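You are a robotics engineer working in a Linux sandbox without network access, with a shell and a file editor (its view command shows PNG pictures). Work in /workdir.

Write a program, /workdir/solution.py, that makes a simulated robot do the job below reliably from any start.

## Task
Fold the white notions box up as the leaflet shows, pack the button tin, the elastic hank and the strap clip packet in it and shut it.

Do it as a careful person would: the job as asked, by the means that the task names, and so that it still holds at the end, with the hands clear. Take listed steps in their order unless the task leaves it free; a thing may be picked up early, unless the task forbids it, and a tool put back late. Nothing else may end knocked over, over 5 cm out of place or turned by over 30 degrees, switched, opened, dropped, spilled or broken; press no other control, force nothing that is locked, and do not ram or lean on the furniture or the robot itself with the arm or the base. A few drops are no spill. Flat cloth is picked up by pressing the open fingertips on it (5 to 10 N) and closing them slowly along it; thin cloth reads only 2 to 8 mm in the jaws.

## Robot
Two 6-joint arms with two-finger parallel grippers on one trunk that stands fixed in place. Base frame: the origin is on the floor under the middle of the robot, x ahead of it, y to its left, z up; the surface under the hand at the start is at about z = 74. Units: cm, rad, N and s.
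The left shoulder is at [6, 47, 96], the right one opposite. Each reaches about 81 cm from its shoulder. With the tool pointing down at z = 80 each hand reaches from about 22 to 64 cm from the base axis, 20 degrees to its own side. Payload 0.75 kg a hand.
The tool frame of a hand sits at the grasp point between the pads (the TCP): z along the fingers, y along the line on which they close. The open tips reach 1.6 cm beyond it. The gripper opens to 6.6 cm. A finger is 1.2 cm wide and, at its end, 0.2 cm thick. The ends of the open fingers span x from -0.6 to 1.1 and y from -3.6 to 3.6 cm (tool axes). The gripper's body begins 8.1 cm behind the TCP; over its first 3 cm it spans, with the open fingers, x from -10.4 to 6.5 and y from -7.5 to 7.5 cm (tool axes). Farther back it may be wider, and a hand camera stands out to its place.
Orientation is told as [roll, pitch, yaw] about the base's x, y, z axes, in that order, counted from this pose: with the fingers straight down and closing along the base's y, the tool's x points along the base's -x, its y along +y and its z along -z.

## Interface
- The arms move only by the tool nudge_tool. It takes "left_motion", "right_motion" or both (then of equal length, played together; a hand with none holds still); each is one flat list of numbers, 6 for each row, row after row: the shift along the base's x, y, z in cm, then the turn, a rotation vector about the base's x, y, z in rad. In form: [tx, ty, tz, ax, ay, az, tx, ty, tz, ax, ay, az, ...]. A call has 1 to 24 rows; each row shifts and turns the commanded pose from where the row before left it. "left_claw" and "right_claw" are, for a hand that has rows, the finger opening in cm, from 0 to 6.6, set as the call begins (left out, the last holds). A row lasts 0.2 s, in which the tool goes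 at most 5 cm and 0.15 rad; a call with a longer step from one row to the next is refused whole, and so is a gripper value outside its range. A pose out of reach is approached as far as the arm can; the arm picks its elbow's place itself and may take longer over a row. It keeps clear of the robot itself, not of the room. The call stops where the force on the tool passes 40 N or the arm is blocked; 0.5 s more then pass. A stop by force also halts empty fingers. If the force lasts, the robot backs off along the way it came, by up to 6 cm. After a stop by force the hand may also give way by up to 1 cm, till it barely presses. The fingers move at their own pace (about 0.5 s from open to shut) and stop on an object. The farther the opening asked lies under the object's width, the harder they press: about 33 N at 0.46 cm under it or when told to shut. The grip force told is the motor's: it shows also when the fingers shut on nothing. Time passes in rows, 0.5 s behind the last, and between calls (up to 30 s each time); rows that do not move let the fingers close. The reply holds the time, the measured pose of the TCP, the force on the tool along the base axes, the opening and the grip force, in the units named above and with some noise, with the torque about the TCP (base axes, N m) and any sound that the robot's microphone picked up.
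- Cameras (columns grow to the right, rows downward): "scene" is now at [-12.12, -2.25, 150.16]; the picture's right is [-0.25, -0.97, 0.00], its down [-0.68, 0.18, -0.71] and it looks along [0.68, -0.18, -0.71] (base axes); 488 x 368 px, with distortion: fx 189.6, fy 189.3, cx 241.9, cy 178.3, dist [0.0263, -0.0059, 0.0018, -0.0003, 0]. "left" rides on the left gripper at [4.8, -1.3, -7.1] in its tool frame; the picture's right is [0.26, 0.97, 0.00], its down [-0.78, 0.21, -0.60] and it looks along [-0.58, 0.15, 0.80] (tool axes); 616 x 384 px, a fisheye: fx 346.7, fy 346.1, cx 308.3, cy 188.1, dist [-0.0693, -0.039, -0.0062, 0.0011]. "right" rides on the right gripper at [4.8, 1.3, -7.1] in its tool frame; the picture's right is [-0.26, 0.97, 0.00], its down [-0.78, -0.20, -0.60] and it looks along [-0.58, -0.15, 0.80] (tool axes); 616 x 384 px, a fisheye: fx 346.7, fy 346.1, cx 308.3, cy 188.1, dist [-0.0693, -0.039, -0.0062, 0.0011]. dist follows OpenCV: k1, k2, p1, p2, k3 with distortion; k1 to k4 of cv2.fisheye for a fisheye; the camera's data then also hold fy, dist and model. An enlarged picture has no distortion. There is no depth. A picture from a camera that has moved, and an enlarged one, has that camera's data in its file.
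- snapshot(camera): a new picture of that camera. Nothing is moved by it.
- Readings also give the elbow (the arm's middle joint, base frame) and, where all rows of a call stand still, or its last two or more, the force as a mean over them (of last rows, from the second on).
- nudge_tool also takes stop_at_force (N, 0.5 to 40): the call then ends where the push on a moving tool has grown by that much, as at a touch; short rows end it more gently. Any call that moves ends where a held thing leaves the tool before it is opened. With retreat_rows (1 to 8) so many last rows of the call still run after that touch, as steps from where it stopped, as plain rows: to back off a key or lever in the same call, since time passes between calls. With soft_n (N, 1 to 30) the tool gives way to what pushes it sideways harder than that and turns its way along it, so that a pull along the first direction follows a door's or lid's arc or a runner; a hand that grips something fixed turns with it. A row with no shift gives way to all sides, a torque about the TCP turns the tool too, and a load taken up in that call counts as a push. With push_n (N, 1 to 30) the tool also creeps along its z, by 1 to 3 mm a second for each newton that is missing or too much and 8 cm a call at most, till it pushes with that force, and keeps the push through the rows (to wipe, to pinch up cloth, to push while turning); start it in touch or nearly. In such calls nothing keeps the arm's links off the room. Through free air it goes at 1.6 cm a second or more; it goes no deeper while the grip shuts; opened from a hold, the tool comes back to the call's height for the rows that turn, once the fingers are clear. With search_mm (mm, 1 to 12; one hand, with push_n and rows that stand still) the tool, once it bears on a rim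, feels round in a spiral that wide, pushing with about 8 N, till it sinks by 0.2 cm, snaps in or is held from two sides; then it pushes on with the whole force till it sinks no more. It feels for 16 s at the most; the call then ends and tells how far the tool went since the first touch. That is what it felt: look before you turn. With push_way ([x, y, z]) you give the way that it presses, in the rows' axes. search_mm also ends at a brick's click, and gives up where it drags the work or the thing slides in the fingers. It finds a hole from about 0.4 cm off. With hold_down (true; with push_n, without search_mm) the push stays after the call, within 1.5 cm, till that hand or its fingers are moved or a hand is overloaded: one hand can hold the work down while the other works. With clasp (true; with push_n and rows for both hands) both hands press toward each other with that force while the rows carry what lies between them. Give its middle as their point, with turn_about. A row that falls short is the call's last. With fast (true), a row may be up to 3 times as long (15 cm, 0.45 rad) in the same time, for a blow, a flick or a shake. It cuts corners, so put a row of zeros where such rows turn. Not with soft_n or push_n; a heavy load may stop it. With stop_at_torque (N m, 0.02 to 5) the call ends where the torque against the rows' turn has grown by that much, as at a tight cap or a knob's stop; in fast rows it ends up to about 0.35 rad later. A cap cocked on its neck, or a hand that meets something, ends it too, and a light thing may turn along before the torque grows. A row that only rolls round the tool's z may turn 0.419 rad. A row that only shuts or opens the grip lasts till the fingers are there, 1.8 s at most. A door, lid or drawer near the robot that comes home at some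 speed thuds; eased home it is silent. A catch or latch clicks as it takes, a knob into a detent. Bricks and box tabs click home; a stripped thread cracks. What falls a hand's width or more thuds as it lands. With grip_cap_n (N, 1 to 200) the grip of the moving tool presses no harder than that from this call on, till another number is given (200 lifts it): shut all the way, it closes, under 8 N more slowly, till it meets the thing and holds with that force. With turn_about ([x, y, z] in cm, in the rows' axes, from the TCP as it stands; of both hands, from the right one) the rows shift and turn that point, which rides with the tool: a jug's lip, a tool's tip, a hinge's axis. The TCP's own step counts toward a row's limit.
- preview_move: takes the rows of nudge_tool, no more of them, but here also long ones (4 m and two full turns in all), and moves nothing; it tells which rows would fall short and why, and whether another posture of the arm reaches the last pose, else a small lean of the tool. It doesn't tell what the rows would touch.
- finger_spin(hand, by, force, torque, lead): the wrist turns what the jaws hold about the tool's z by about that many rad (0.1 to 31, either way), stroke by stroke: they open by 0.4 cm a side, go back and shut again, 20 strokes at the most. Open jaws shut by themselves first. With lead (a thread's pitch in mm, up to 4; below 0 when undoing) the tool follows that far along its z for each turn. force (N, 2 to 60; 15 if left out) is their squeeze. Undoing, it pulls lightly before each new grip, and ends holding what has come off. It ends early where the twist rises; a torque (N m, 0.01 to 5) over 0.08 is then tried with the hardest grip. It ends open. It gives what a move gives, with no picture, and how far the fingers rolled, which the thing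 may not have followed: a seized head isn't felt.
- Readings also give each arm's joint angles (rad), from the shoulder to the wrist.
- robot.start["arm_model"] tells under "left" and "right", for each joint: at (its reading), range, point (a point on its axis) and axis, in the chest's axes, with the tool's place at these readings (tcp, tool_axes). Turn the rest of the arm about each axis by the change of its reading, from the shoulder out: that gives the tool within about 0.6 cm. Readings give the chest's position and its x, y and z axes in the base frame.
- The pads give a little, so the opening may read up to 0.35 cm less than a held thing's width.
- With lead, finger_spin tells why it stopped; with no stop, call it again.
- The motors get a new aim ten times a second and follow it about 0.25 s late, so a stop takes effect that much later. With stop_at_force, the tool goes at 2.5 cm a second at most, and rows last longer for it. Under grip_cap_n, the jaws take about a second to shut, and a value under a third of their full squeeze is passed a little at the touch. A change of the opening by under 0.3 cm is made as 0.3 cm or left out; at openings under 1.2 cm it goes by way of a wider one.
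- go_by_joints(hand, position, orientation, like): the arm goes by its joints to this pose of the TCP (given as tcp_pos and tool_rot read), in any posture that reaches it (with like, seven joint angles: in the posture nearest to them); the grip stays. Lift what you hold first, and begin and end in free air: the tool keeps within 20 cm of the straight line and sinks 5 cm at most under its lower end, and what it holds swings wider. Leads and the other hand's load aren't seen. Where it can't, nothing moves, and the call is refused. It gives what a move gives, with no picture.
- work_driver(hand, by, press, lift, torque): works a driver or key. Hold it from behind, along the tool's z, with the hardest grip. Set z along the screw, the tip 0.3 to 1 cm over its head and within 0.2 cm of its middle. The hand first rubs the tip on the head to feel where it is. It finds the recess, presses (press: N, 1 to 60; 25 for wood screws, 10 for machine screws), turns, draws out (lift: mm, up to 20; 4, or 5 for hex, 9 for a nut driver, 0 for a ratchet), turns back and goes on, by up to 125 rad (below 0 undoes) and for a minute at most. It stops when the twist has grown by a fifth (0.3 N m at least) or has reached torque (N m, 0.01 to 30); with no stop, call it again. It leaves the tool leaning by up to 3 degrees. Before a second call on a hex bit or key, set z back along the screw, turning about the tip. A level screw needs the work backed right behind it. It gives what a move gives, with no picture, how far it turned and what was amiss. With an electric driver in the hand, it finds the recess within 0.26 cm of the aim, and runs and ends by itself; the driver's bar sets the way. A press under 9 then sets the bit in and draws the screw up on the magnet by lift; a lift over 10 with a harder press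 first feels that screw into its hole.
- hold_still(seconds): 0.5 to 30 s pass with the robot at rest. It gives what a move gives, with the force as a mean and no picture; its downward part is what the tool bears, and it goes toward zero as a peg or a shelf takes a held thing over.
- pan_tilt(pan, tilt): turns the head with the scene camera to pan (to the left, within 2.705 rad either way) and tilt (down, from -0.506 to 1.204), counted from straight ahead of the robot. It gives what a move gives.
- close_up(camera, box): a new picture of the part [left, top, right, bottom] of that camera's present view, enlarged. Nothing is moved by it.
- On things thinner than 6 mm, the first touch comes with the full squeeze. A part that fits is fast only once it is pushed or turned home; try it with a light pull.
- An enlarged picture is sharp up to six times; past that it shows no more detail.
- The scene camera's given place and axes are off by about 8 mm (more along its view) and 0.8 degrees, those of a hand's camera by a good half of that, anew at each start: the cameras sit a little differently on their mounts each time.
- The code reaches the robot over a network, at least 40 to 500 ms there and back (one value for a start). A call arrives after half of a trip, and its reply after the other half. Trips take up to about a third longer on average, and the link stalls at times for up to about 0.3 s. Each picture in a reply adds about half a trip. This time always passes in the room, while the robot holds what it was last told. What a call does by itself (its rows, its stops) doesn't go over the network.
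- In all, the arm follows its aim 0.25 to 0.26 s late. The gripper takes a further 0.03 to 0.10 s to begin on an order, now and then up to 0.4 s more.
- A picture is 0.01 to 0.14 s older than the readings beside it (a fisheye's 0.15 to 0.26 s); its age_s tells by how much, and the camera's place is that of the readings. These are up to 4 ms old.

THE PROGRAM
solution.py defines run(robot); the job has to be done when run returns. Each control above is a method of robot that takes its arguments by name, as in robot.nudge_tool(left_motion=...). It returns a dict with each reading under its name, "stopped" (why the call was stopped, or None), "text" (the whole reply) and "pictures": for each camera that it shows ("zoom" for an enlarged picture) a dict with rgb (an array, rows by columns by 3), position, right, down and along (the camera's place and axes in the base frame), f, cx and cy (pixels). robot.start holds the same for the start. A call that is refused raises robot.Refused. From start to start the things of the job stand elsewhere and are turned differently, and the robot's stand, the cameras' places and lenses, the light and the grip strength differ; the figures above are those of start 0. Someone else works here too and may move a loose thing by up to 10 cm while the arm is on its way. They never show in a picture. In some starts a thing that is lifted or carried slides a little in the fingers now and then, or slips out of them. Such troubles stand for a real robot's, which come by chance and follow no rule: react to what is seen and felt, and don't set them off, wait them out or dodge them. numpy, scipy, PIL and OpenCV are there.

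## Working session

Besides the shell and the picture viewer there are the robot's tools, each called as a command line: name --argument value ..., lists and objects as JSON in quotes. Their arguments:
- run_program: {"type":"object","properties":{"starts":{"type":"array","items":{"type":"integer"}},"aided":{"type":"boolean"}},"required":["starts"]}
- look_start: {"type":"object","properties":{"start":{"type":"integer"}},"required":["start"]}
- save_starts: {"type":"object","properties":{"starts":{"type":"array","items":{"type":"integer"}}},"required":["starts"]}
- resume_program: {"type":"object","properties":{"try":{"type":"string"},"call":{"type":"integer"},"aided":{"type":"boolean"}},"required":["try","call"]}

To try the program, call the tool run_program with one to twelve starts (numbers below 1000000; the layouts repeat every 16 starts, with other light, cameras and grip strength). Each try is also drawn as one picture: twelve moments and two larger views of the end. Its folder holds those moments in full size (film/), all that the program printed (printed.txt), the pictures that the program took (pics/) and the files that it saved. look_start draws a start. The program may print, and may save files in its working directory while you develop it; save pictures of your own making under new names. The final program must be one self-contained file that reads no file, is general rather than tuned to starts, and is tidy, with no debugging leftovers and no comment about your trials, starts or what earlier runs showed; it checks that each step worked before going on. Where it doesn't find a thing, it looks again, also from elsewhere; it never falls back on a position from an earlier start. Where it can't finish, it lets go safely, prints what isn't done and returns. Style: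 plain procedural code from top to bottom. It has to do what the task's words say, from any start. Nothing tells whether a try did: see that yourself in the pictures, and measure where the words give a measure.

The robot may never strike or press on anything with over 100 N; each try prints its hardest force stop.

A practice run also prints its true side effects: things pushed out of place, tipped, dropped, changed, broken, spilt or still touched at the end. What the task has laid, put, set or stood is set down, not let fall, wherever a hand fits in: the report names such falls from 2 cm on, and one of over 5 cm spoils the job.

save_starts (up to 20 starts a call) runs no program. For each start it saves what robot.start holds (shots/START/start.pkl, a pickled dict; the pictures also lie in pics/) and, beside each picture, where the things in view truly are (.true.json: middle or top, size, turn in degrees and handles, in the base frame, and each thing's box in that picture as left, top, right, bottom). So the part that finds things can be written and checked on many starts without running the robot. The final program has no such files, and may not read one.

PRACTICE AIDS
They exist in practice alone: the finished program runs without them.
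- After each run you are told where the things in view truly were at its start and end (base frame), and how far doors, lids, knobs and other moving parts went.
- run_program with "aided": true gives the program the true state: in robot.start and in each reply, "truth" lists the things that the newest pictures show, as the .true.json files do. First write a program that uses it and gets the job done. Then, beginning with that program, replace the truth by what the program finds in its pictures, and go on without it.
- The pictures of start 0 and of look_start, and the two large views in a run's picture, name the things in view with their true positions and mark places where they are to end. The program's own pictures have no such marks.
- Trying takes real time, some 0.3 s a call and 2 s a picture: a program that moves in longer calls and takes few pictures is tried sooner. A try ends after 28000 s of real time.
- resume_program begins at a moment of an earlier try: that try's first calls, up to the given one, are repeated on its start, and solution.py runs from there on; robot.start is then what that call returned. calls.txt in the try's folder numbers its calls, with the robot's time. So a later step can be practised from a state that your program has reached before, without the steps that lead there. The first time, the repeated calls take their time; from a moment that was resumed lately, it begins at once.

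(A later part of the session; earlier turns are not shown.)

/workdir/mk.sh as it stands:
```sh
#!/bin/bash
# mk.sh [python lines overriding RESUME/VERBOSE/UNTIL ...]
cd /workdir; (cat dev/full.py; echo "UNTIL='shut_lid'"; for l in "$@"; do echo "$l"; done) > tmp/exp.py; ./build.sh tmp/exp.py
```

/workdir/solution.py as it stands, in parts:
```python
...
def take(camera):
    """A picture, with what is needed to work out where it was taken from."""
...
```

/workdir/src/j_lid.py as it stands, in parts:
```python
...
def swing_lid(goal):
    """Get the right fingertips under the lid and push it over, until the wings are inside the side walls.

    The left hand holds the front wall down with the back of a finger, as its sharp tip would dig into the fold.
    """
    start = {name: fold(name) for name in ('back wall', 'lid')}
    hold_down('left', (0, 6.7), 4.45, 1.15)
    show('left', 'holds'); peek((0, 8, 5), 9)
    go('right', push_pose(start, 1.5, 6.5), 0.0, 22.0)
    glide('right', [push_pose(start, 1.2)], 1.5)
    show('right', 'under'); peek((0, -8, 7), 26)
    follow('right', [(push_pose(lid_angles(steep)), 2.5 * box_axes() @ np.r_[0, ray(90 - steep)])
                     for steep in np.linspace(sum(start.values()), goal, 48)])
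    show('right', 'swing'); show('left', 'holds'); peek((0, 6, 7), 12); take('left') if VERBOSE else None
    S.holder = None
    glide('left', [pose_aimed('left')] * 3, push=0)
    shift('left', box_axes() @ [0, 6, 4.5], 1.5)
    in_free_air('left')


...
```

View /workdir/tmp/m.png

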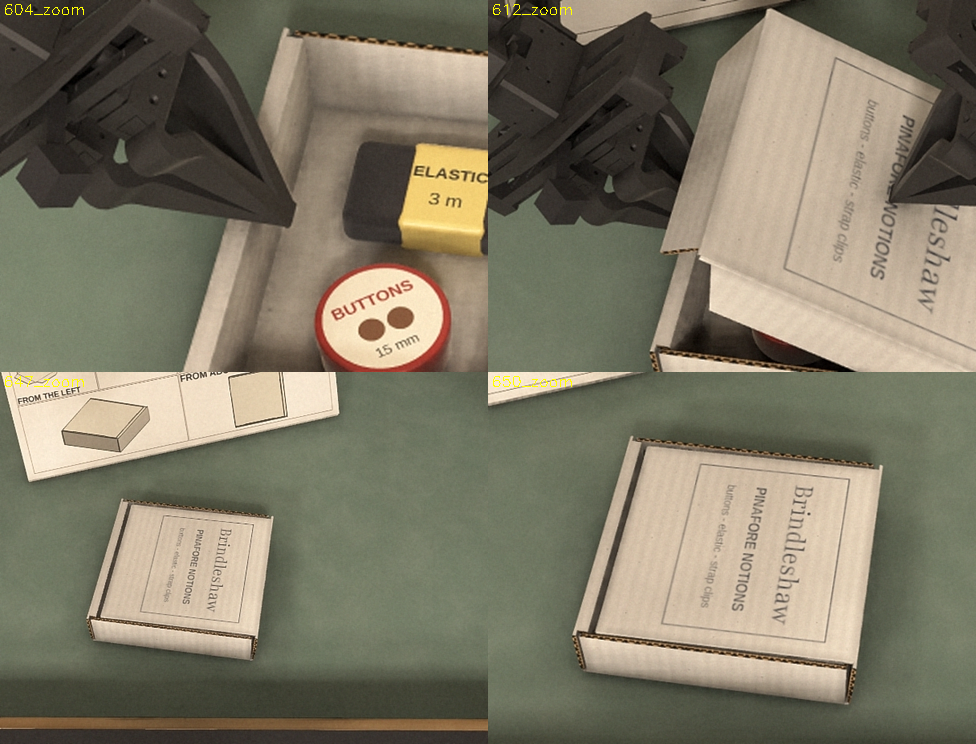

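```bash
cd /workdir && sed -i "s/; take('left') if VERBOSE else None//" src/j_lid.py && ./mk.sh && cp solution.py tmp/sol_104.py && grep -c "take('left')" solution.py
```

```text
0
```

run_program --starts '[60,61,62,63,64,65,66,67,68,69,70,71]' --aided true

```text
start 60: the program ran to its end; ended at 940 s after 496 calls; force stops 0; side effects: none; picture: runs/104_start60/film.png
truly, at the start (base frame, cm): white notions box middle [39.8, 9.6, 74.1], turned 171.0 degrees; button tin middle [27.3, 34.1, 75.0], turned -101.0 degrees; white notions box inside top [39.8, 9.4, 74.3], turned 171.0 degrees; elastic hank middle [42.6, 35.7, 74.9], turned -93.0 degrees; strap clip packet middle [36.2, -35.6, 75.0], turned -98.0 degrees; white notions box right lid wing middle [27.4, -10.2, 74.1], turned to 0.0 degrees (shut 90.0, open 0.0); white notions box right back ear middle [28.0, 0.5, 74.1], turned to 0.0 degrees (shut 90.0, open 0.0); white notions box lid middle [36.7, -11.3, 74.1], turned to 0.0 degrees (shut 90.0, open 0.0); white notions box back wall middle [38.2, -1.1, 74.1], turned to -0.0 degrees (shut 90.0, open 0.0); white notions box right side middle [29.6, 11.1, 74.1], turned to 0.0 degrees (shut 90.0, open 0.0); white notions box lid flap middle [35.2, -21.0, 74.1], turned to 0.0 degrees (shut 90.0, open 0.0); white notions box inner wall middle [42.2, 25.2, 74.1], turned to 0.0 degrees (shut 90.0, open 0.0); white notions box wall top middle [41.8, 22.7, 74.1], turned to -0.0 degrees (shut 90.0, open 0.0); white notions box left lid wing middle [45.9, -13.0, 74.1], turned to 0.0 degrees (shut 90.0, open 0.0); white notions box front wall middle [41.5, 20.3, 74.1], turned to -0.0 degrees (shut 90.0, open 0.0); white notions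 box left back ear middle [48.4, -2.6, 74.1], turned to 0.0 degrees (shut 90.0, open 0.0)
truly, at the end (base frame, cm): white notions box middle [38.5, 5.6, 74.1], turned 179.0 degrees; button tin middle [35.8, 8.3, 75.3], turned -109.0 degrees; white notions box inside top [38.5, 5.4, 74.3], turned 179.0 degrees; elastic hank middle [42.1, 6.7, 75.2], turned -92.0 degrees; strap clip packet middle [35.9, 2.0, 75.3], turned -1.0 degrees; white notions box wall top middle [38.7, 13.9, 78.4], turned to 94.9 degrees (shut 90.0, open 0.0); white notions box front wall middle [38.7, 14.2, 76.3], turned to 89.3 degrees (shut 90.0, open 0.0); white notions box inner wall middle [38.7, 13.5, 76.3], turned to 84.1 degrees (shut 90.0, open 0.0); white notions box lid flap middle [38.7, 13.1, 76.6], turned to 86.2 degrees (shut 90.0, open 0.0); white notions box right side middle [30.3, 5.7, 76.3], turned to 89.8 degrees (shut 90.0, open 0.0); white notions box right lid wing middle [30.8, 5.3, 76.7], turned to 90.3 degrees (shut 90.0, open 0.0); white notions box lid middle [38.5, 4.8, 78.4], turned to 93.3 degrees (shut 90.0, open 0.0); white notions box right back ear middle [32.6, -2.7, 76.3], turned to 89.3 degrees (shut 90.0, open 0.0); white notions box back wall middle [38.3, -3.2, 76.3], turned to 87.1 degrees (shut 90.0, open 0.0); white notions box left lid wing middle [45.9, 5.0, 76.8], turned to 100.9 degrees (shut 90.0, open 0.0); white notions box left back ear middle [44.0, -2.9, 76.3], turned to 89.3 degrees (shut 90.0, open 0.0)
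truly, parts that move: white notions box right lid wing turns from 90 (shut) to 0 (open) degrees: 0 at the start, 0 to 160.2 on the way, 90.3 at the end; white notions box right back ear turns from 90 (shut) to 0 (open) degrees: 0 at the start, -27.6 to 143.6 on the way, 89.3 at the end; white notions box lid turns from 90 (shut) to 0 (open) degrees: 0 at the start, -0.4 to 93.3 on the way, 93.3 at the end; white notions box back wall turns from 90 (shut) to 0 (open) degrees: -0 at the start, -0.2 to 90.6 on the way, 87.1 at the end; white notions box right side turns from 90 (shut) to 0 (open) degrees: 0 at the start, 0 to 145.9 on the way, 89.8 at the end; white notions box lid flap turns from 90 (shut) to 0 (open) degrees: 0 at the start, 0 to 130 on the way, 86.2 at the end; white notions box inner wall turns from 90 (shut) to 0 (open) degrees: 0 at the start, 0 to 111.2 on the way, 84.1 at the end; white notions box wall top turns from 90 (shut) to 0 (open) degrees: -0 at the start, -0 to 97.5 on the way, 94.9 at the end

start 61: the program ran to its end; ended at 1085 s after 583 calls; force stops 0; side effects: none; picture: runs/104_start61/film.png
truly, at the start (base frame, cm): white notions box middle [45.8, -7.4, 74.1], turned 168.0 degrees; button tin middle [37.2, 25.0, 75.0], turned -90.0 degrees; white notions box inside top [45.8, -7.5, 74.3], turned 168.0 degrees; elastic hank middle [51.2, 21.0, 74.9], turned -116.0 degrees; strap clip packet middle [44.4, -49.0, 75.0], turned -87.0 degrees; white notions box lid middle [41.5, -28.1, 74.1], turned to 0.0 degrees (shut 90.0, open 0.0); white notions box right lid wing middle [32.3, -26.4, 74.1], turned to 0.0 degrees (shut 90.0, open 0.0); white notions box back wall middle [43.6, -18.0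, 74.1], turned to -0.0 degrees (shut 90.0, open 0.0); white notions box right back ear middle [33.5, -15.8, 74.1], turned to 0.0 degrees (shut 90.0, open 0.0); white notions box right front ear middle [38.0, 5.5, 74.1], turned to -0.0 degrees (shut 90.0, open 0.0); white notions box lid flap middle [39.5, -37.7, 74.1], turned to 0.0 degrees (shut 90.0, open 0.0); white notions box left lid wing middle [50.6, -30.3, 74.1], turned to 0.0 degrees (shut 90.0, open 0.0); white notions box right side middle [35.7, -5.3, 74.1], turned to 0.0 degrees (shut 90.0, open 0.0); white notions box left back ear middle [53.7, -20.0, 74.1], turned to 0.0 degrees (shut 90.0, open 0.0); white notions box front wall middle [48.0, 3.2, 74.1], turned to -0.0 degrees (shut 90.0, open 0.0); white notions box wall top middle [48.5, 5.7, 74.1], turned to -0.0 degrees (shut 90.0, open 0.0)
truly, at the end (base frame, cm): white notions box middle [37.7, 4.9, 74.1], turned 179.0 degrees; button tin middle [34.8, 8.1, 75.3], turned -68.0 degrees; white notions box inside top [37.7, 4.7, 74.3], turned 179.0 degrees; elastic hank middle [41.3, 6.2, 75.2], turned -91.0 degrees; strap clip packet middle [34.8, 1.0, 75.3], turned -1.0 degrees; white notions box wall top middle [37.9, 13.2, 78.4], turned to 95.0 degrees (shut 90.0, open 0.0); white notions box front wall middle [37.9, 13.6, 76.3], turned to 89.3 degrees (shut 90.0, open 0.0); white notions box inner wall middle [37.8, 12.8, 76.3], turned to 84.1 degrees (shut 90.0, open 0.0); white notions box lid flap middle [37.8, 12.4, 76.1], turned to 84.7 degrees (shut 90.0, open 0.0); white notions box right side middle [29.6, 5.0, 76.3], turned to 89.8 degrees (shut 90.0, open 0.0); white notions box right lid wing middle [30.0, 4.5, 76.5], turned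 to 89.6 degrees (shut 90.0, open 0.0); white notions box lid middle [37.7, 4.2, 78.1], turned to 94.9 degrees (shut 90.0, open 0.0); white notions box right back ear middle [31.9, -3.4, 76.3], turned to 89.3 degrees (shut 90.0, open 0.0); white notions box back wall middle [37.6, -3.9, 76.3], turned to 87.3 degrees (shut 90.0, open 0.0); white notions box left back ear middle [43.3, -3.6, 76.3], turned to 89.3 degrees (shut 90.0, open 0.0); white notions box left lid wing middle [45.0, 4.3, 76.5], turned to 103.1 degrees (shut 90.0, open 0.0)
truly, parts that move: white notions box lid turns from 90 (shut) to 0 (open) degrees: 0 at the start, -0.3 to 95 on the way, 94.9 at the end; white notions box right lid wing turns from 90 (shut) to 0 (open) degrees: 0 at the start, 0 to 163.1 on the way, 89.6 at the end; white notions box back wall turns from 90 (shut) to 0 (open) degrees: -0 at the start, -0.2 to 90.6 on the way, 87.3 at the end; white notions box right back ear turns from 90 (shut) to 0 (open) degrees: 0 at the start, -26.3 to 143.9 on the way, 89.3 at the end; white notions box right front ear turns from 90 (shut) to 0 (open) degrees: -0 at the start, -26.4 to 144.4 on the way, 89.5 at the end; white notions box lid flap turns from 90 (shut) to 0 (open) degrees: 0 at the start, 0 to 128.3 on the way, 84.7 at the end; white notions box left lid wing turns from 90 (shut) to 0 (open) degrees: 0 at the start, 0 to 172 on the way, 103.1 at the end; white notions box right side turns from 90 (shut) to 0 (open) degrees: 0 at the start, -1.8 to 145.4 on the way, 89.8 at the end

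start 62: the program ran to its end; ended at 959 s after 513 calls; force stops 0; side effects: none; picture: runs/104_start62/film.png
truly, at the start (base frame, cm): white notions box middle [37.5, 8.5, 74.1], turned 175.0 degrees; button tin middle [29.7, 42.0, 75.0], turned -74.0 degrees; white notions box inside top [37.5, 8.3, 74.3], turned 175.0 degrees; elastic hank middle [41.6, 38.8, 74.9], turned -51.0 degrees; strap clip packet middle [39.6, -33.4, 75.0], turned -87.0 degrees; white notions box back wall middle [36.6, -2.3, 74.1], turned to -0.0 degrees (shut 90.0, open 0.0); white notions box lid middle [35.7, -12.6, 74.1], turned to 0.0 degrees (shut 90.0, open 0.0); white notions box right back ear middle [26.4, -1.4, 74.1], turned to 0.0 degrees (shut 90.0, open 0.0); white notions box right lid wing middle [26.4, -12.1, 74.1], turned to 0.0 degrees (shut 90.0, open 0.0); white notions box left back ear middle [46.9, -3.1, 74.1], turned to 0.0 degrees (shut 90.0, open 0.0); white notions box left lid wing middle [45.0, -13.7, 74.1], turned to 0.0 degrees (shut 90.0, open 0.0); white notions box right side middle [27.2, 9.3, 74.1], turned to 0.0 degrees (shut 90.0, open 0.0); white notions box left side middle [47.8, 7.6, 74.1], turned to 0.0 degrees (shut 90.0, open 0.0); white notions box lid flap middle [34.9, -22.4, 74.1], turned to 0.0 degrees (shut 90.0, open 0.0); white notions box front wall middle [38.4, 19.2, 74.1], turned to -0.0 degrees (shut 90.0, open 0.0); white notions box inner wall middle [38.8, 24.2, 74.1], turned to 0.0 degrees (shut 90.0, open 0.0)
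truly, at the end (base frame, cm): white notions box middle [37.7, 4.9, 74.1], turned 178.0 degrees; button tin middle [35.0, 7.9, 75.3], turned -31.0 degrees; white notions box inside top [37.7, 4.7, 74.3], turned 178.0 degrees; elastic hank middle [41.5, 6.0, 75.2], turned -92.0 degrees; strap clip packet middle [35.0, 1.4, 75.3], turned -3.0 degrees; white notions box wall top middle [38.0, 13.2, 78.4], turned to 94.9 degrees (shut 90.0, open 0.0); white notions box front wall middle [38.0, 13.6, 76.3], turned to 89.4 degrees (shut 90.0, open 0.0); white notions box inner wall middle [38.0, 12.9, 76.3], turned to 84.1 degrees (shut 90.0, open 0.0); white notions box lid flap middle [38.0, 12.4, 76.7], turned to 86.4 degrees (shut 90.0, open 0.0); white notions box right side middle [29.5, 5.2, 76.3], turned to 89.8 degrees (shut 90.0, open 0.0); white notions box right lid wing middle [30.0, 4.8, 76.8], turned to 90.3 degrees (shut 90.0, open 0.0); white notions box lid middle [37.6, 4.2, 78.4], turned to 93.0 degrees (shut 90.0, open 0.0); white notions box right back ear middle [31.6, -3.2, 76.3], turned to 89.3 degrees (shut 90.0, open 0.0); white notions box back wall middle [37.3, -3.9, 76.3], turned to 87.1 degrees (shut 90.0, open 0.0); white notions box left back ear middle [43.1, -3.7, 76.3], turned to 89.3 degrees (shut 90.0, open 0.0); white notions box left lid wing middle [45.0, 4.2, 76.8], turned to 103.1 degrees (shut 90.0, open 0.0)
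truly, parts that move: white notions box back wall turns from 90 (shut) to 0 (open) degrees: -0 at the start, -0.2 to 90.6 on the way, 87.1 at the end; white notions box lid turns from 90 (shut) to 0 (open) degrees: 0 at the start, -0.5 to 93 on the way, 93 at the end; white notions box right back ear turns from 90 (shut) to 0 (open) degrees: 0 at the start, -28.9 to 142.3 on the way, 89.3 at the end; white notions box right lid wing turns from 90 (shut) to 0 (open) degrees: 0 at the start, 0 to 159.8 on the way, 90.3 at the end; white notions box left back ear turns from 90 (shut) to 0 (open) degrees: 0 at the start, -19.7 to 146.7 on the way, 89.3 at the end; white notions box left lid wing turns from 90 (shut) to 0 (open) degrees: 0 at the start, 0 to 172 on the way, 103.1 at the end; white notions box right side turns from 90 (shut) to 0 (open) degrees: 0 at the start, 0 to 146.8 on the way, 89.8 at the end; white notions box left side turns from 90 (shut) to 0 (open) degrees: 0 at the start, 0 to 143.1 on the way, 89.8 at the end

start 63: the program ran to its end; ended at 1007 s after 541 calls; force stops 1, the hardest at 40 N; side effects: none; picture: runs/104_start63/film.png
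truly, at the start (base frame, cm): white notions box middle [48.8, 3.1, 74.1], turned 179.0 degrees; button tin middle [37.9, 29.2, 75.0], turned -98.0 degrees; white notions box inside top [48.8, 2.9, 74.3], turned 179.0 degrees; elastic hank middle [51.6, 33.7, 74.9], turned -53.0 degrees; strap clip packet middle [45.3, -38.3, 75.0], turned -68.0 degrees; white notions box right front ear middle [38.7, 14.3, 74.1], turned to -0.0 degrees (shut 90.0, open 0.0); white notions box right back ear middle [38.2, -7.5, 74.1], turned to 0.0 degrees (shut 90.0, open 0.0); white notions box right lid wing middle [38.9, -18.1, 74.1], turned to 0.0 degrees (shut 90.0, open 0.0); white notions box right side middle [38.4, 3.3, 74.1], turned to 0.0 degrees (shut 90.0, open 0.0); white notions box wall top middle [49.1, 16.4, 74.1], turned to -0.0 degrees (shut 90.0, open 0.0); white notions box inner wall middle [49.1, 18.8, 74.1], turned to 0.0 degrees (shut 90.0, open 0.0); white notions box front wall middle [49.0, 13.9, 74.1], turned to -0.0 degrees (shut 90.0, open 0.0); white notions box back wall middle [48.5, -7.7, 74.1], turned to -0.0 degrees (shut 90.0, open 0.0); white notions box lid middle [48.3, -18.0, 74.1], turned to 0.0 degrees (shut 90.0, open 0.0); white notions box left front ear middle [59.3, 13.9, 74.1], turned to -0.0 degrees (shut 90.0, open 0.0); white notions box lid flap middle [48.1, -27.9, 74.1], turned to 0.0 degrees (shut 90.0, open 0.0)
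truly, at the end (base frame, cm): white notions box middle [37.5, 4.4, 74.1], turned -179.0 degrees; button tin middle [34.5, 7.2, 75.3], turned -99.0 degrees; white notions box inside top [37.5, 4.3, 74.3], turned -179.0 degrees; elastic hank middle [40.7, 5.9, 75.2], turned -89.0 degrees; strap clip packet middle [35.1, 0.7, 75.3], turned 2.0 degrees; white notions box wall top middle [37.4, 12.8, 78.4], turned to 94.9 degrees (shut 90.0, open 0.0); white notions box front wall middle [37.4, 13.1, 76.3], turned to 89.4 degrees (shut 90.0, open 0.0); white notions box lid flap middle [37.4, 12.0, 77.1], turned to 87.6 degrees (shut 90.0, open 0.0); white notions box inner wall middle [37.4, 12.4, 76.3], turned to 84.1 degrees (shut 90.0, open 0.0); white notions box right lid wing middle [29.8, 3.9, 77.0], turned to 89.0 degrees (shut 90.0, open 0.0); white notions box right side middle [29.4, 4.3, 76.3], turned to 89.8 degrees (shut 90.0, open 0.0); white notions box lid middle [37.5, 3.7, 78.6], turned to 91.6 degrees (shut 90.0, open 0.0); white notions box right back ear middle [32.0, -4.0, 76.3], turned to 89.3 degrees (shut 90.0, open 0.0); white notions box back wall middle [37.7, -4.3, 76.3], turned to 87.0 degrees (shut 90.0, open 0.0); white notions box left lid wing middle [44.9, 4.2, 77.0], turned to 103.0 degrees (shut 90.0, open 0.0); white notions box left back ear middle [43.4, -3.8, 76.3], turned to 89.3 degrees (shut 90.0, open 0.0)
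truly, parts that move: white notions box right front ear turns from 90 (shut) to 0 (open) degrees: -0 at the start, -29.9 to 141.8 on the way, 89.5 at the end; white notions box right back ear turns from 90 (shut) to 0 (open) degrees: 0 at the start, -29.9 to 142.4 on the way, 89.3 at the end; white notions box right lid wing turns from 90 (shut) to 0 (open) degrees: 0 at the start, 0 to 162.4 on the way, 89 at the end; white notions box right side turns from 90 (shut) to 0 (open) degrees: 0 at the start, -2.2 to 147 on the way, 89.8 at the end; white notions box wall top turns from 90 (shut) to 0 (open) degrees: -0 at the start, -0 to 97.7 on the way, 94.9 at the end; white notions box inner wall turns from 90 (shut) to 0 (open) degrees: 0 at the start, 0 to 111.2 on the way, 84.1 at the end; white notions box front wall turns from 90 (shut) to 0 (open) degrees: -0 at the start, -0.1 to 90.6 on the way, 89.4 at the end; white notions box back wall turns from 90 (shut) to 0 (open) degrees: -0 at the start, -0.3 to 90.6 on the way, 87 at the end

start 64: the program ran to its end; ended at 1114 s after 485 calls; force stops 0; side effects: none; picture: runs/104_start64/film.png
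truly, at the start (base frame, cm): white notions box middle [39.9, 5.2, 74.1], turned 168.0 degrees; button tin middle [29.4, 29.4, 75.0], turned -63.0 degrees; white notions box inside top [39.8, 5.1, 74.3], turned 168.0 degrees; elastic hank middle [39.1, 30.6, 74.9], turned -125.0 degrees; strap clip packet middle [38.7, -38.5, 75.0], turned -89.0 degrees; white notions box lid middle [35.4, -15.4, 74.1], turned to 0.0 degrees (shut 90.0, open 0.0); white notions box back wall middle [37.5, -5.4, 74.1], turned to -0.0 degrees (shut 90.0, open 0.0); white notions box inner wall middle [43.2, 20.6, 74.1], turned to 0.0 degrees (shut 90.0, open 0.0); white notions box wall top middle [42.7, 18.2, 74.1], turned to -0.0 degrees (shut 90.0, open 0.0); white notions box right lid wing middle [26.2, -13.7, 74.1], turned to 0.0 degrees (shut 90.0, open 0.0); white notions box front wall middle [42.2, 15.8, 74.1], turned to -0.0 degrees (shut 90.0, open 0.0); white notions box right back ear middle [27.5, -3.1, 74.1], turned to 0.0 degrees (shut 90.0, open 0.0); white notions box right front ear middle [32.1, 18.2, 74.1], turned to -0.0 degrees (shut 90.0, open 0.0); white notions box left lid wing middle [44.4, -17.7, 74.1], turned to 0.0 degrees (shut 90.0, open 0.0); white notions box left back ear middle [47.6, -7.5, 74.1], turned to 0.0 degrees (shut 90.0, open 0.0); white notions box lid flap middle [33.3, -25.1, 74.1], turned to 0.0 degrees (shut 90.0, open 0.0)
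truly, at the end (base frame, cm): white notions box middle [38.1, 4.3, 74.1], turned 174.0 degrees; button tin middle [35.7, 7.7, 75.3], turned -46.0 degrees; white notions box inside top [38.1, 4.1, 74.3], turned 174.0 degrees; elastic hank middle [41.9, 5.6, 75.2], turned -97.0 degrees; strap clip packet middle [34.7, 0.9, 75.3], turned -7.0 degrees; white notions box wall top middle [39.1, 12.6, 78.4], turned to 94.9 degrees (shut 90.0, open 0.0); white notions box front wall middle [39.1, 12.9, 76.3], turned to 89.4 degrees (shut 90.0, open 0.0); white notions box inner wall middle [39.0, 12.2, 76.3], turned to 84.1 degrees (shut 90.0, open 0.0); white notions box lid flap middle [39.0, 11.8, 76.1], turned to 84.8 degrees (shut 90.0, open 0.0); white notions box right side middle [30.0, 5.2, 76.3], turned to 89.8 degrees (shut 90.0, open 0.0); white notions box right lid wing middle [30.4, 4.7, 76.5], turned to 89.4 degrees (shut 90.0, open 0.0); white notions box lid middle [38.1, 3.6, 78.2], turned to 94.8 degrees (shut 90.0, open 0.0); white notions box right back ear middle [31.5, -3.4, 76.3], turned to 89.3 degrees (shut 90.0, open 0.0); white notions box back wall middle [37.2, -4.4, 76.3], turned to 87.3 degrees (shut 90.0, open 0.0); blue sample shorts middle [59.9, 49.3, 77.1], its own corners (two of the hem, then the upper outer ends) [[55.8, 45.3, 74.1], [68.5, 48.1, 74.2], [64.9, 53.1, 74.1], [51.4, 54.0, 74.1]], the middle of its top edge [60.3, 60.1, 74.4], 23% lying open; white notions box left back ear middle [42.9, -4.6, 76.3], turned to 89.3 degrees (shut 90.0, open 0.0)
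truly, parts that move: white notions box lid turns from 90 (shut) to 0 (open) degrees: 0 at the start, -0.4 to 94.8 on the way, 94.8 at the end; white notions box back wall turns from 90 (shut) to 0 (open) degrees: -0 at the start, -0.3 to 90.6 on the way, 87.3 at the end; white notions box inner wall turns from 90 (shut) to 0 (open) degrees: 0 at the start, -0.1 to 111.1 on the way, 84.1 at the end; white notions box wall top turns from 90 (shut) to 0 (open) degrees: -0 at the start, -0 to 97.6 on the way, 94.9 at the end; white notions box right lid wing turns from 90 (shut) to 0 (open) degrees: 0 at the start, 0 to 159.9 on the way, 89.4 at the end; white notions box front wall turns from 90 (shut) to 0 (open) degrees: -0 at the start, -0.2 to 90.6 on the way, 89.4 at the end; white notions box right back ear turns from 90 (shut) to 0 (open) degrees: 0 at the start, -22.8 to 145.9 on the way, 89.3 at the end; white notions box right front ear turns from 90 (shut) to 0 (open) degrees: -0 at the start, -22.8 to 143.6 on the way, 89.5 at the end

start 65: the program ran to its end; ended at 1079 s after 528 calls; force stops 1, the hardest at 40 N; side effects: none; picture: runs/104_start65/film.png
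truly, at the start (base frame, cm): white notions box middle [34.7, 0.9, 74.1], turned 163.0 degrees; button tin middle [28.6, 24.9, 75.0], turned -81.0 degrees; white notions box inside top [34.6, 0.7, 74.3], turned 163.0 degrees; elastic hank middle [42.5, 27.0, 74.9], turned -108.0 degrees; strap clip packet middle [39.1, -45.9, 75.0], turned -84.0 degrees; white notions box inner wall middle [39.2, 16.0, 74.1], turned to 0.0 degrees (shut 90.0, open 0.0); white notions box wall top middle [38.5, 13.6, 74.1], turned to -0.0 degrees (shut 90.0, open 0.0); white notions box front wall middle [37.8, 11.3, 74.1], turned to -0.0 degrees (shut 90.0, open 0.0); white notions box right front ear middle [28.0, 14.4, 74.1], turned to -0.0 degrees (shut 90.0, open 0.0); white notions box left front ear middle [47.7, 8.5, 74.1], turned to -0.0 degrees (shut 90.0, open 0.0); white notions box back wall middle [31.6, -9.5, 74.1], turned to -0.0 degrees (shut 90.0, open 0.0); white notions box right back ear middle [21.7, -6.5, 74.1], turned to 0.0 degrees (shut 90.0, open 0.0); white notions box lid middle [28.6, -19.4, 74.1], turned to 0.0 degrees (shut 90.0, open 0.0); white notions box right side middle [24.8, 3.8, 74.1], turned to 0.0 degrees (shut 90.0, open 0.0); white notions box right lid wing middle [19.6, -17.0, 74.1], turned to 0.0 degrees (shut 90.0, open 0.0); white notions box left back ear middle [41.5, -12.4, 74.1], turned to 0.0 degrees (shut 90.0, open 0.0)
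truly, at the end (base frame, cm): white notions box middle [38.8, 4.8, 74.1], turned -178.0 degrees; button tin middle [35.8, 7.7, 75.3], turned -72.0 degrees; white notions box inside top [38.8, 4.6, 74.3], turned -178.0 degrees; elastic hank middle [42.1, 6.4, 75.2], turned -89.0 degrees; strap clip packet middle [36.1, 0.8, 75.3], turned 3.0 degrees; white notions box wall top middle [38.4, 13.1, 78.4], turned to 94.9 degrees (shut 90.0, open 0.0); white notions box front wall middle [38.4, 13.4, 76.3], turned to 89.4 degrees (shut 90.0, open 0.0); white notions box inner wall middle [38.5, 12.7, 76.3], turned to 84.2 degrees (shut 90.0, open 0.0); white notions box lid flap middle [38.5, 12.3, 76.3], turned to 85.3 degrees (shut 90.0, open 0.0); white notions box right side middle [30.6, 4.5, 76.3], turned to 89.8 degrees (shut 90.0, open 0.0); white notions box right lid wing middle [31.1, 4.0, 76.6], turned to 89.6 degrees (shut 90.0, open 0.0); white notions box right back ear middle [33.4, -3.8, 76.3], turned to 89.3 degrees (shut 90.0, open 0.0); white notions box lid middle [38.8, 4.1, 78.2], turned to 94.2 degrees (shut 90.0, open 0.0); blue sample shorts middle [60.0, 44.3, 77.1], its own corners (two of the hem, then the upper outer ends) [[55.8, 40.3, 74.1], [68.5, 43.1, 74.2], [65.0, 48.0, 74.1], [51.4, 49.0, 74.1]], the middle of its top edge [60.3, 55.1, 74.4], 23% lying open; white notions box back wall middle [39.1, -4.0, 76.3], turned to 87.3 degrees (shut 90.0, open 0.0); white notions box left lid wing middle [46.1, 4.6, 76.6], turned to 103.1 degrees (shut 90.0, open 0.0)
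truly, parts that move: white notions box inner wall turns from 90 (shut) to 0 (open) degrees: 0 at the start, 0 to 111.1 on the way, 84.2 at the end; white notions box wall top turns from 90 (shut) to 0 (open) degrees: -0 at the start, -0 to 97.5 on the way, 94.9 at the end; white notions box front wall turns from 90 (shut) to 0 (open) degrees: -0 at the start, -0.2 to 90.6 on the way, 89.4 at the end; white notions box right front ear turns from 90 (shut) to 0 (open) degrees: -0 at the start, -23.1 to 144.4 on the way, 89.5 at the end; white notions box left front ear turns from 90 (shut) to 0 (open) degrees: -0 at the start, -27.8 to 143.4 on the way, 89.5 at the end; white notions box back wall turns from 90 (shut) to 0 (open) degrees: -0 at the start, -0.3 to 90.6 on the way, 87.3 at the end; white notions box right back ear turns from 90 (shut) to 0 (open) degrees: 0 at the start, -23 to 141.9 on the way, 89.3 at the end; white notions box lid turns from 90 (shut) to 0 (open) degrees: 0 at the start, -0.3 to 94.2 on the way, 94.2 at the end

start 66: the program ran to its end; ended at 1087 s after 572 calls; force stops 1, the hardest at 40 N; side effects: none; picture: runs/104_start66/film.png
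truly, at the start (base frame, cm): white notions box middle [42.1, -0.1, 74.1], turned 155.0 degrees; button tin middle [33.1, 35.6, 75.0], turned -61.0 degrees; white notions box inside top [42.0, -0.2, 74.3], turned 155.0 degrees; elastic hank middle [45.1, 32.4, 74.9], turned -96.0 degrees; strap clip packet middle [40.7, -38.5, 75.0], turned -81.0 degrees; white notions box right back ear middle [28.2, -5.5, 74.1], turned to 0.0 degrees (shut 90.0, open 0.0); white notions box right front ear middle [37.4, 14.3, 74.1], turned to -0.0 degrees (shut 90.0, open 0.0); white notions box back wall middle [37.5, -9.9, 74.1], turned to -0.0 degrees (shut 90.0, open 0.0); white notions box right lid wing middle [24.6, -15.5, 74.1], turned to 0.0 degrees (shut 90.0, open 0.0); white notions box right side middle [32.7, 4.3, 74.1], turned to 0.0 degrees (shut 90.0, open 0.0); white notions box lid middle [33.2, -19.2, 74.1], turned to 0.0 degrees (shut 90.0, open 0.0); white notions box inner wall middle [48.8, 14.2, 74.1], turned to 0.0 degrees (shut 90.0, open 0.0); white notions box wall top middle [47.7, 12.0, 74.1], turned to 0.0 degrees (shut 90.0, open 0.0); white notions box front wall middle [46.7, 9.7, 74.1], turned to -0.0 degrees (shut 90.0, open 0.0); white notions box left back ear middle [46.9, -14.2, 74.1], turned to 0.0 degrees (shut 90.0, open 0.0); white notions box left lid wing middle [41.5, -23.4, 74.1], turned to 0.0 degrees (shut 90.0, open 0.0)
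truly, at the end (base frame, cm): white notions box middle [39.4, 3.6, 74.1], turned 170.0 degrees; button tin middle [36.8, 7.4, 75.3], turned -34.0 degrees; white notions box inside top [39.4, 3.4, 74.3], turned 170.0 degrees; elastic hank middle [42.7, 4.6, 75.2], turned -101.0 degrees; white notions box wall top middle [40.8, 11.8, 78.4], turned to 95.0 degrees (shut 90.0, open 0.0); white notions box front wall middle [40.8, 12.2, 76.3], turned to 89.3 degrees (shut 90.0, open 0.0); white notions box lid flap middle [40.6, 11.0, 76.7], turned to 86.4 degrees (shut 90.0, open 0.0); white notions box inner wall middle [40.7, 11.5, 76.3], turned to 84.1 degrees (shut 90.0, open 0.0); white notions box right side middle [31.3, 4.9, 76.3], turned to 89.8 degrees (shut 90.0, open 0.0); white notions box left front ear middle [46.1, 10.9, 76.3], turned to 89.5 degrees (shut 90.0, open 0.0); white notions box right lid wing middle [31.7, 4.4, 76.8], turned to 89.3 degrees (shut 90.0, open 0.0); white notions box back wall middle [37.9, -5.1, 76.3], turned to 87.1 degrees (shut 90.0, open 0.0); white notions box right back ear middle [32.4, -3.7, 76.3], turned to 89.3 degrees (shut 90.0, open 0.0); white notions box lid middle [39.3, 2.9, 78.4], turned to 93.0 degrees (shut 90.0, open 0.0); white notions box left back ear middle [43.7, -5.6, 76.3], turned to 89.3 degrees (shut 90.0, open 0.0)
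truly, parts that move: white notions box right back ear turns from 90 (shut) to 0 (open) degrees: 0 at the start, -15 to 142.1 on the way, 89.3 at the end; white notions box right front ear turns from 90 (shut) to 0 (open) degrees: -0 at the start, -15.1 to 142.2 on the way, 89.5 at the end; white notions box back wall turns from 90 (shut) to 0 (open) degrees: -0 at the start, -0.3 to 90.6 on the way, 87.1 at the end; white notions box right lid wing turns from 90 (shut) to 0 (open) degrees: 0 at the start, 0 to 156.5 on the way, 89.3 at the end; white notions box right side turns from 90 (shut) to 0 (open) degrees: 0 at the start, -0.1 to 141.6 on the way, 89.8 at the end; white notions box lid turns from 90 (shut) to 0 (open) degrees: 0 at the start, -0.4 to 93.1 on the way, 93 at the end; white notions box inner wall turns from 90 (shut) to 0 (open) degrees: 0 at the start, 0 to 108.3 on the way, 84.1 at the end; white notions box wall top turns from 90 (shut) to 0 (open) degrees: 0 at the start, 0 to 97 on the way, 95 at the end

start 67: the program ran to its end; ended at 1058 s after 518 calls; force stops 0; side effects: none; picture: runs/104_start67/film.png
truly, at the start (base frame, cm): white notions box middle [49.2, 11.4, 74.1], turned 177.0 degrees; button tin middle [38.3, 35.1, 75.0], turned -108.0 degrees; white notions box inside top [49.2, 11.2, 74.3], turned 177.0 degrees; elastic hank middle [54.1, 42.6, 74.9], turned -77.0 degrees; strap clip packet middle [46.3, -27.5, 75.0], turned -84.0 degrees; white notions box right back ear middle [38.4, 1.1, 74.1], turned to 0.0 degrees (shut 90.0, open 0.0); white notions box right lid wing middle [38.8, -9.6, 74.1], turned to 0.0 degrees (shut 90.0, open 0.0); white notions box right side middle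 [38.9, 11.9, 74.1], turned to 0.0 degrees (shut 90.0, open 0.0); white notions box back wall middle [48.7, 0.5, 74.1], turned to -0.0 degrees (shut 90.0, open 0.0); white notions box lid middle [48.2, -9.7, 74.1], turned to 0.0 degrees (shut 90.0, open 0.0); white notions box right front ear middle [39.4, 22.9, 74.1], turned to -0.0 degrees (shut 90.0, open 0.0); white notions box lid flap middle [47.7, -19.6, 74.1], turned to 0.0 degrees (shut 90.0, open 0.0); white notions box left back ear middle [59.0, 0.1, 74.1], turned to 0.0 degrees (shut 90.0, open 0.0); white notions box left lid wing middle [57.5, -10.5, 74.1], turned to 0.0 degrees (shut 90.0, open 0.0); white notions box inner wall middle [49.9, 27.1, 74.1], turned to 0.0 degrees (shut 90.0, open 0.0); white notions box wall top middle [49.8, 24.7, 74.1], turned to -0.0 degrees (shut 90.0, open 0.0)
truly, at the end (base frame, cm): white notions box middle [37.7, 4.4, 74.1], turned 179.0 degrees; button tin middle [34.7, 7.3, 75.3], turned -117.0 degrees; white notions box inside top [37.7, 4.2, 74.3], turned 179.0 degrees; elastic hank middle [41.3, 5.7, 75.2], turned -92.0 degrees; strap clip packet middle [34.8, 0.7, 75.3], turned -2.0 degrees; white notions box wall top middle [37.9, 12.7, 78.4], turned to 95.0 degrees (shut 90.0, open 0.0); white notions box front wall middle [37.9, 13.1, 76.3], turned to 89.3 degrees (shut 90.0, open 0.0); white notions box inner wall middle [37.9, 12.3, 76.3], turned to 84.1 degrees (shut 90.0, open 0.0); white notions box lid flap middle [37.9, 11.9, 76.3], turned to 85.4 degrees (shut 90.0, open 0.0); white notions box right side middle [29.5, 4.6, 76.3], turned to 89.8 degrees (shut 90.0, open 0.0); white notions box right lid wing middle [29.9, 4.1, 76.6], turned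 to 88.9 degrees (shut 90.0, open 0.0); white notions box lid middle [37.7, 3.7, 78.2], turned to 94.2 degrees (shut 90.0, open 0.0); white notions box right back ear middle [31.8, -3.8, 76.3], turned to 89.3 degrees (shut 90.0, open 0.0); white notions box back wall middle [37.5, -4.4, 76.3], turned to 87.2 degrees (shut 90.0, open 0.0); white notions box left back ear middle [43.2, -4.1, 76.3], turned to 89.3 degrees (shut 90.0, open 0.0); white notions box left lid wing middle [45.1, 3.7, 76.6], turned to 101.3 degrees (shut 90.0, open 0.0)
truly, parts that move: white notions box right back ear turns from 90 (shut) to 0 (open) degrees: 0 at the start, -27.9 to 147.3 on the way, 89.3 at the end; white notions box right lid wing turns from 90 (shut) to 0 (open) degrees: 0 at the start, 0 to 158.7 on the way, 88.9 at the end; white notions box right side turns from 90 (shut) to 0 (open) degrees: 0 at the start, -2.3 to 146.1 on the way, 89.8 at the end; white notions box back wall turns from 90 (shut) to 0 (open) degrees: -0 at the start, -0.3 to 90.6 on the way, 87.2 at the end; white notions box lid turns from 90 (shut) to 0 (open) degrees: 0 at the start, -0.5 to 94.2 on the way, 94.2 at the end; white notions box right front ear turns from 90 (shut) to 0 (open) degrees: -0 at the start, -27.9 to 143.9 on the way, 89.5 at the end; white notions box lid flap turns from 90 (shut) to 0 (open) degrees: 0 at the start, 0 to 127.1 on the way, 85.4 at the end; white notions box left back ear turns from 90 (shut) to 0 (open) degrees: 0 at the start, -27.9 to 146.4 on the way, 89.3 at the end

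start 68: the program ran to its end; ended at 1000 s after 523 calls; force stops 1, the hardest at 40 N; side effects: none; picture: runs/104_start68/film.png
truly, at the start (base frame, cm): white notions box middle [44.3, 12.3, 74.1], turned -169.0 degrees; button tin middle [37.4, 39.1, 75.0], turned -83.0 degrees; white notions box inside top [44.3, 12.1, 74.3], turned -169.0 degrees; elastic hank middle [49.0, 36.9, 74.9], turned -89.0 degrees; strap clip packet middle [45.6, -27.2, 75.0], turned -119.0 degrees; white notions box right back ear middle [36.3, -0.2, 74.1], turned to 0.0 degrees (shut 90.0, open 0.0); white notions box inner wall middle [41.3, 27.8, 74.1], turned to 0.0 degrees (shut 90.0, open 0.0); white notions box right lid wing middle [39.2, -10.5, 74.1], turned to 0.0 degrees (shut 90.0, open 0.0); white notions box wall top middle [41.7, 25.4, 74.1], turned to -0.0 degrees (shut 90.0, open 0.0); white notions box right side middle [34.2, 10.3, 74.1], turned to 0.0 degrees (shut 90.0, open 0.0); white notions box front wall middle [42.2, 22.9, 74.1], turned to -0.0 degrees (shut 90.0, open 0.0); white notions box left front ear middle [52.3, 25.1, 74.1], turned to -0.0 degrees (shut 90.0, open 0.0); white notions box back wall middle [46.4, 1.7, 74.1], turned to -0.0 degrees (shut 90.0, open 0.0); white notions box lid middle [48.3, -8.4, 74.1], turned to 0.0 degrees (shut 90.0, open 0.0); white notions box right front ear middle [32.1, 21.2, 74.1], turned to -0.0 degrees (shut 90.0, open 0.0); white notions box left side middle [54.4, 14.3, 74.1], turned to 0.0 degrees (shut 90.0, open 0.0)
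truly, at the end (base frame, cm): white notions box middle [39.1, 5.4, 74.1], turned -180.0 degrees; button tin middle [36.4, 8.4, 75.3], turned -75.0 degrees; white notions box inside top [39.1, 5.2, 74.3], turned -180.0 degrees; elastic hank middle [42.9, 7.0, 75.2], turned -90.0 degrees; strap clip packet middle [36.5, 1.7, 75.3], turned -179.0 degrees; white notions box wall top middle [39.1, 13.7, 78.4], turned to 94.9 degrees (shut 90.0, open 0.0); white notions box front wall middle [39.1, 14.1, 76.3], turned to 89.3 degrees (shut 90.0, open 0.0); white notions box inner wall middle [39.1, 13.4, 76.3], turned to 84.1 degrees (shut 90.0, open 0.0); white notions box lid flap middle [39.1, 12.9, 76.6], turned to 86.0 degrees (shut 90.0, open 0.0); white notions box right side middle [31.0, 5.4, 76.3], turned to 89.8 degrees (shut 90.0, open 0.0); white notions box right lid wing middle [31.5, 4.9, 76.7], turned to 91.2 degrees (shut 90.0, open 0.0); white notions box lid middle [39.1, 4.7, 78.4], turned to 93.5 degrees (shut 90.0, open 0.0); white notions box right back ear middle [33.4, -3.0, 76.3], turned to 89.3 degrees (shut 90.0, open 0.0); white notions box back wall middle [39.1, -3.4, 76.3], turned to 87.2 degrees (shut 90.0, open 0.0); white notions box left lid wing middle [46.4, 5.0, 76.7], turned to 103.1 degrees (shut 90.0, open 0.0); white notions box left side middle [47.3, 5.4, 76.3], turned to 89.8 degrees (shut 90.0, open 0.0)
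truly, parts that move: white notions box right back ear turns from 90 (shut) to 0 (open) degrees: 0 at the start, -27.9 to 142.5 on the way, 89.3 at the end; white notions box inner wall turns from 90 (shut) to 0 (open) degrees: 0 at the start, 0 to 109.6 on the way, 84.1 at the end; white notions box right lid wing turns from 90 (shut) to 0 (open) degrees: 0 at the start, 0 to 168.2 on the way, 91.2 at the end; white notions box wall top turns from 90 (shut) to 0 (open) degrees: -0 at the start, -0 to 97.6 on the way, 94.9 at the end; white notions box right side turns from 90 (shut) to 0 (open) degrees: 0 at the start, -1.3 to 146.3 on the way, 89.8 at the end; white notions box front wall turns from 90 (shut) to 0 (open) degrees: -0 at the start, -0.1 to 90.6 on the way, 89.3 at the end; white notions box left front ear turns from 90 (shut) to 0 (open) degrees: -0 at the start, -30.2 to 146 on the way, 89.5 at the end; white notions box back wall turns from 90 (shut) to 0 (open) degrees: -0 at the start, -0.2 to 90.6 on the way, 87.2 at the end

start 69: the program ran to its end; ended at 1074 s after 556 calls; force stops 1, the hardest at 40 N; side effects: none; picture: runs/104_start69/film.png
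truly, at the start (base frame, cm): white notions box middle [43.3, -1.1, 74.1], turned 147.0 degrees; button tin middle [33.3, 27.3, 75.0], turned -81.0 degrees; white notions box inside top [43.2, -1.3, 74.3], turned 147.0 degrees; elastic hank middle [47.2, 28.3, 74.9], turned -91.0 degrees; strap clip packet middle [45.1, -40.9, 75.0], turned -66.0 degrees; white notions box right front ear middle [40.6, 13.7, 74.1], turned to -0.0 degrees (shut 90.0, open 0.0); white notions box right side middle [34.6, 4.4, 74.1], turned to 0.0 degrees (shut 90.0, open 0.0); white notions box front wall middle [49.2, 8.0, 74.1], turned to -0.0 degrees (shut 90.0, open 0.0); white notions box wall top middle [50.5, 10.1, 74.1], turned to 0.0 degrees (shut 90.0, open 0.0); white notions box right back ear middle [28.8, -4.6, 74.1], turned to 0.0 degrees (shut 90.0, open 0.0); white notions box inner wall middle [51.8, 12.1, 74.1], turned to 0.0 degrees (shut 90.0, open 0.0); white notions box right lid wing middle [23.9, -14.1, 74.1], turned to 0.0 degrees (shut 90.0, open 0.0); white notions box back wall middle [37.5, -10.2, 74.1], turned to -0.0 degrees (shut 90.0, open 0.0); white notions box lid middle [31.9, -18.9, 74.1], turned to 0.0 degrees (shut 90.0, open 0.0); white notions box left front ear middle [57.9, 2.6, 74.1], turned to -0.0 degrees (shut 90.0, open 0.0); white notions box left side middle [52.0, -6.7, 74.1], turned to 0.0 degrees (shut 90.0, open 0.0)
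truly, at the end (base frame, cm): white notions box middle [38.4, 4.8, 74.1], turned 177.0 degrees; button tin middle [35.4, 8.0, 75.3], turned -88.0 degrees; white notions box inside top [38.4, 4.6, 74.3], turned 177.0 degrees; elastic hank middle [42.0, 6.0, 75.2], turned -94.0 degrees; strap clip packet middle [35.6, 1.2, 75.3], turned -3.0 degrees; white notions box wall top middle [38.8, 13.1, 78.4], turned to 94.9 degrees (shut 90.0, open 0.0); white notions box front wall middle [38.9, 13.5, 76.3], turned to 89.3 degrees (shut 90.0, open 0.0); white notions box inner wall middle [38.8, 12.7, 76.3], turned to 84.1 degrees (shut 90.0, open 0.0); white notions box lid flap middle [38.8, 12.3, 76.1], turned to 84.6 degrees (shut 90.0, open 0.0); white notions box right side middle [30.3, 5.2, 76.3], turned to 89.8 degrees (shut 90.0, open 0.0); white notions box right lid wing middle [30.7, 4.7, 76.5], turned to 89.7 degrees (shut 90.0, open 0.0); white notions box lid middle [38.4, 4.1, 78.1], turned to 95.0 degrees (shut 90.0, open 0.0); white notions box right back ear middle [32.3, -3.3, 76.3], turned to 89.3 degrees (shut 90.0, open 0.0); white notions box back wall middle [38.0, -4.0, 76.3], turned to 87.3 degrees (shut 90.0, open 0.0); white notions box left back ear middle [43.7, -3.8, 76.3], turned to 89.3 degrees (shut 90.0, open 0.0); white notions box left lid wing middle [45.7, 3.9, 76.5], turned to 102.7 degrees (shut 90.0, open 0.0)
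truly, parts that move: white notions box right front ear turns from 90 (shut) to 0 (open) degrees: -0 at the start, -26 to 142.5 on the way, 89.5 at the end; white notions box right side turns from 90 (shut) to 0 (open) degrees: 0 at the start, 0 to 145.3 on the way, 89.8 at the end; white notions box front wall turns from 90 (shut) to 0 (open) degrees: -0 at the start, -0.2 to 90.7 on the way, 89.3 at the end; white notions box wall top turns from 90 (shut) to 0 (open) degrees: 0 at the start, 0 to 97.5 on the way, 94.9 at the end; white notions box right back ear turns from 90 (shut) to 0 (open) degrees: 0 at the start, -26 to 146.5 on the way, 89.3 at the end; white notions box inner wall turns from 90 (shut) to 0 (open) degrees: 0 at the start, 0 to 109.3 on the way, 84.1 at the end; white notions box right lid wing turns from 90 (shut) to 0 (open) degrees: 0 at the start, 0 to 159.4 on the way, 89.7 at the end; white notions box back wall turns from 90 (shut) to 0 (open) degrees: -0 at the start, -0.2 to 90.6 on the way, 87.3 at the end

start 70: the program ran to its end; ended at 1197 s after 538 calls; force stops 0; side effects: none; picture: runs/104_start70/film.png
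truly, at the start (base frame, cm): white notions box middle [40.2, 2.2, 74.1], turned 156.0 degrees; button tin middle [32.4, 25.8, 75.0], turned -103.0 degrees; white notions box inside top [40.1, 2.0, 74.3], turned 156.0 degrees; elastic hank middle [46.3, 29.0, 74.9], turned -68.0 degrees; strap clip packet middle [41.5, -39.6, 75.0], turned -101.0 degrees; white notions box lid middle [31.6, -17.1, 74.1], turned to 0.0 degrees (shut 90.0, open 0.0); white notions box back wall middle [35.8, -7.7, 74.1], turned to -0.0 degrees (shut 90.0, open 0.0); white notions box right lid wing middle [23.0, -13.6, 74.1], turned to 0.0 degrees (shut 90.0, open 0.0); white notions box left lid wing middle [40.1, -21.2, 74.1], turned to 0.0 degrees (shut 90.0, open 0.0); white notions box right back ear middle [26.4, -3.5, 74.1], turned to 0.0 degrees (shut 90.0, open 0.0); white notions box left back ear middle [45.2, -11.8, 74.1], turned to 0.0 degrees (shut 90.0, open 0.0); white notions box lid flap middle [27.6, -26.1, 74.1], turned to 0.0 degrees (shut 90.0, open 0.0); white notions box right side middle [30.8, 6.4, 74.1], turned to 0.0 degrees (shut 90.0, open 0.0); white notions box left side middle [49.6, -2.0, 74.1], turned to 0.0 degrees (shut 90.0, open 0.0); white notions box right front ear middle [35.2, 16.5, 74.1], turned to -0.0 degrees (shut 90.0, open 0.0); white notions box front wall middle [44.6, 12.1, 74.1], turned to -0.0 degrees (shut 90.0, open 0.0)
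truly, at the end (base frame, cm): white notions box middle [38.6, 4.8, 74.1], turned 177.0 degrees; button tin middle [35.7, 8.1, 75.3], turned -110.0 degrees; white notions box inside top [38.6, 4.7, 74.3], turned 177.0 degrees; elastic hank middle [42.2, 6.1, 75.2], turned -94.0 degrees; strap clip packet middle [35.5, 1.3, 75.3], turned 177.0 degrees; white notions box wall top middle [39.1, 13.2, 78.4], turned to 95.0 degrees (shut 90.0, open 0.0); white notions box front wall middle [39.1, 13.5, 76.3], turned to 89.3 degrees (shut 90.0, open 0.0); white notions box inner wall middle [39.0, 12.8, 76.3], turned to 84.0 degrees (shut 90.0, open 0.0); white notions box lid flap middle [39.0, 12.4, 76.4], turned to 85.5 degrees (shut 90.0, open 0.0); white notions box right side middle [30.4, 5.3, 76.3], turned to 89.8 degrees (shut 90.0, open 0.0); white notions box right lid wing middle [30.9, 4.8, 76.6], turned to 89.4 degrees (shut 90.0, open 0.0); white notions box lid middle [38.5, 4.1, 78.3], turned to 94.0 degrees (shut 90.0, open 0.0); white notions box right back ear middle [32.4, -3.2, 76.3], turned to 89.3 degrees (shut 90.0, open 0.0); white notions box back wall middle [38.1, -3.9, 76.3], turned to 87.2 degrees (shut 90.0, open 0.0); white notions box left back ear middle [43.8, -3.8, 76.3], turned to 89.3 degrees (shut 90.0, open 0.0); white notions box left lid wing middle [45.9, 4.0, 76.6], turned to 101.6 degrees (shut 90.0, open 0.0)
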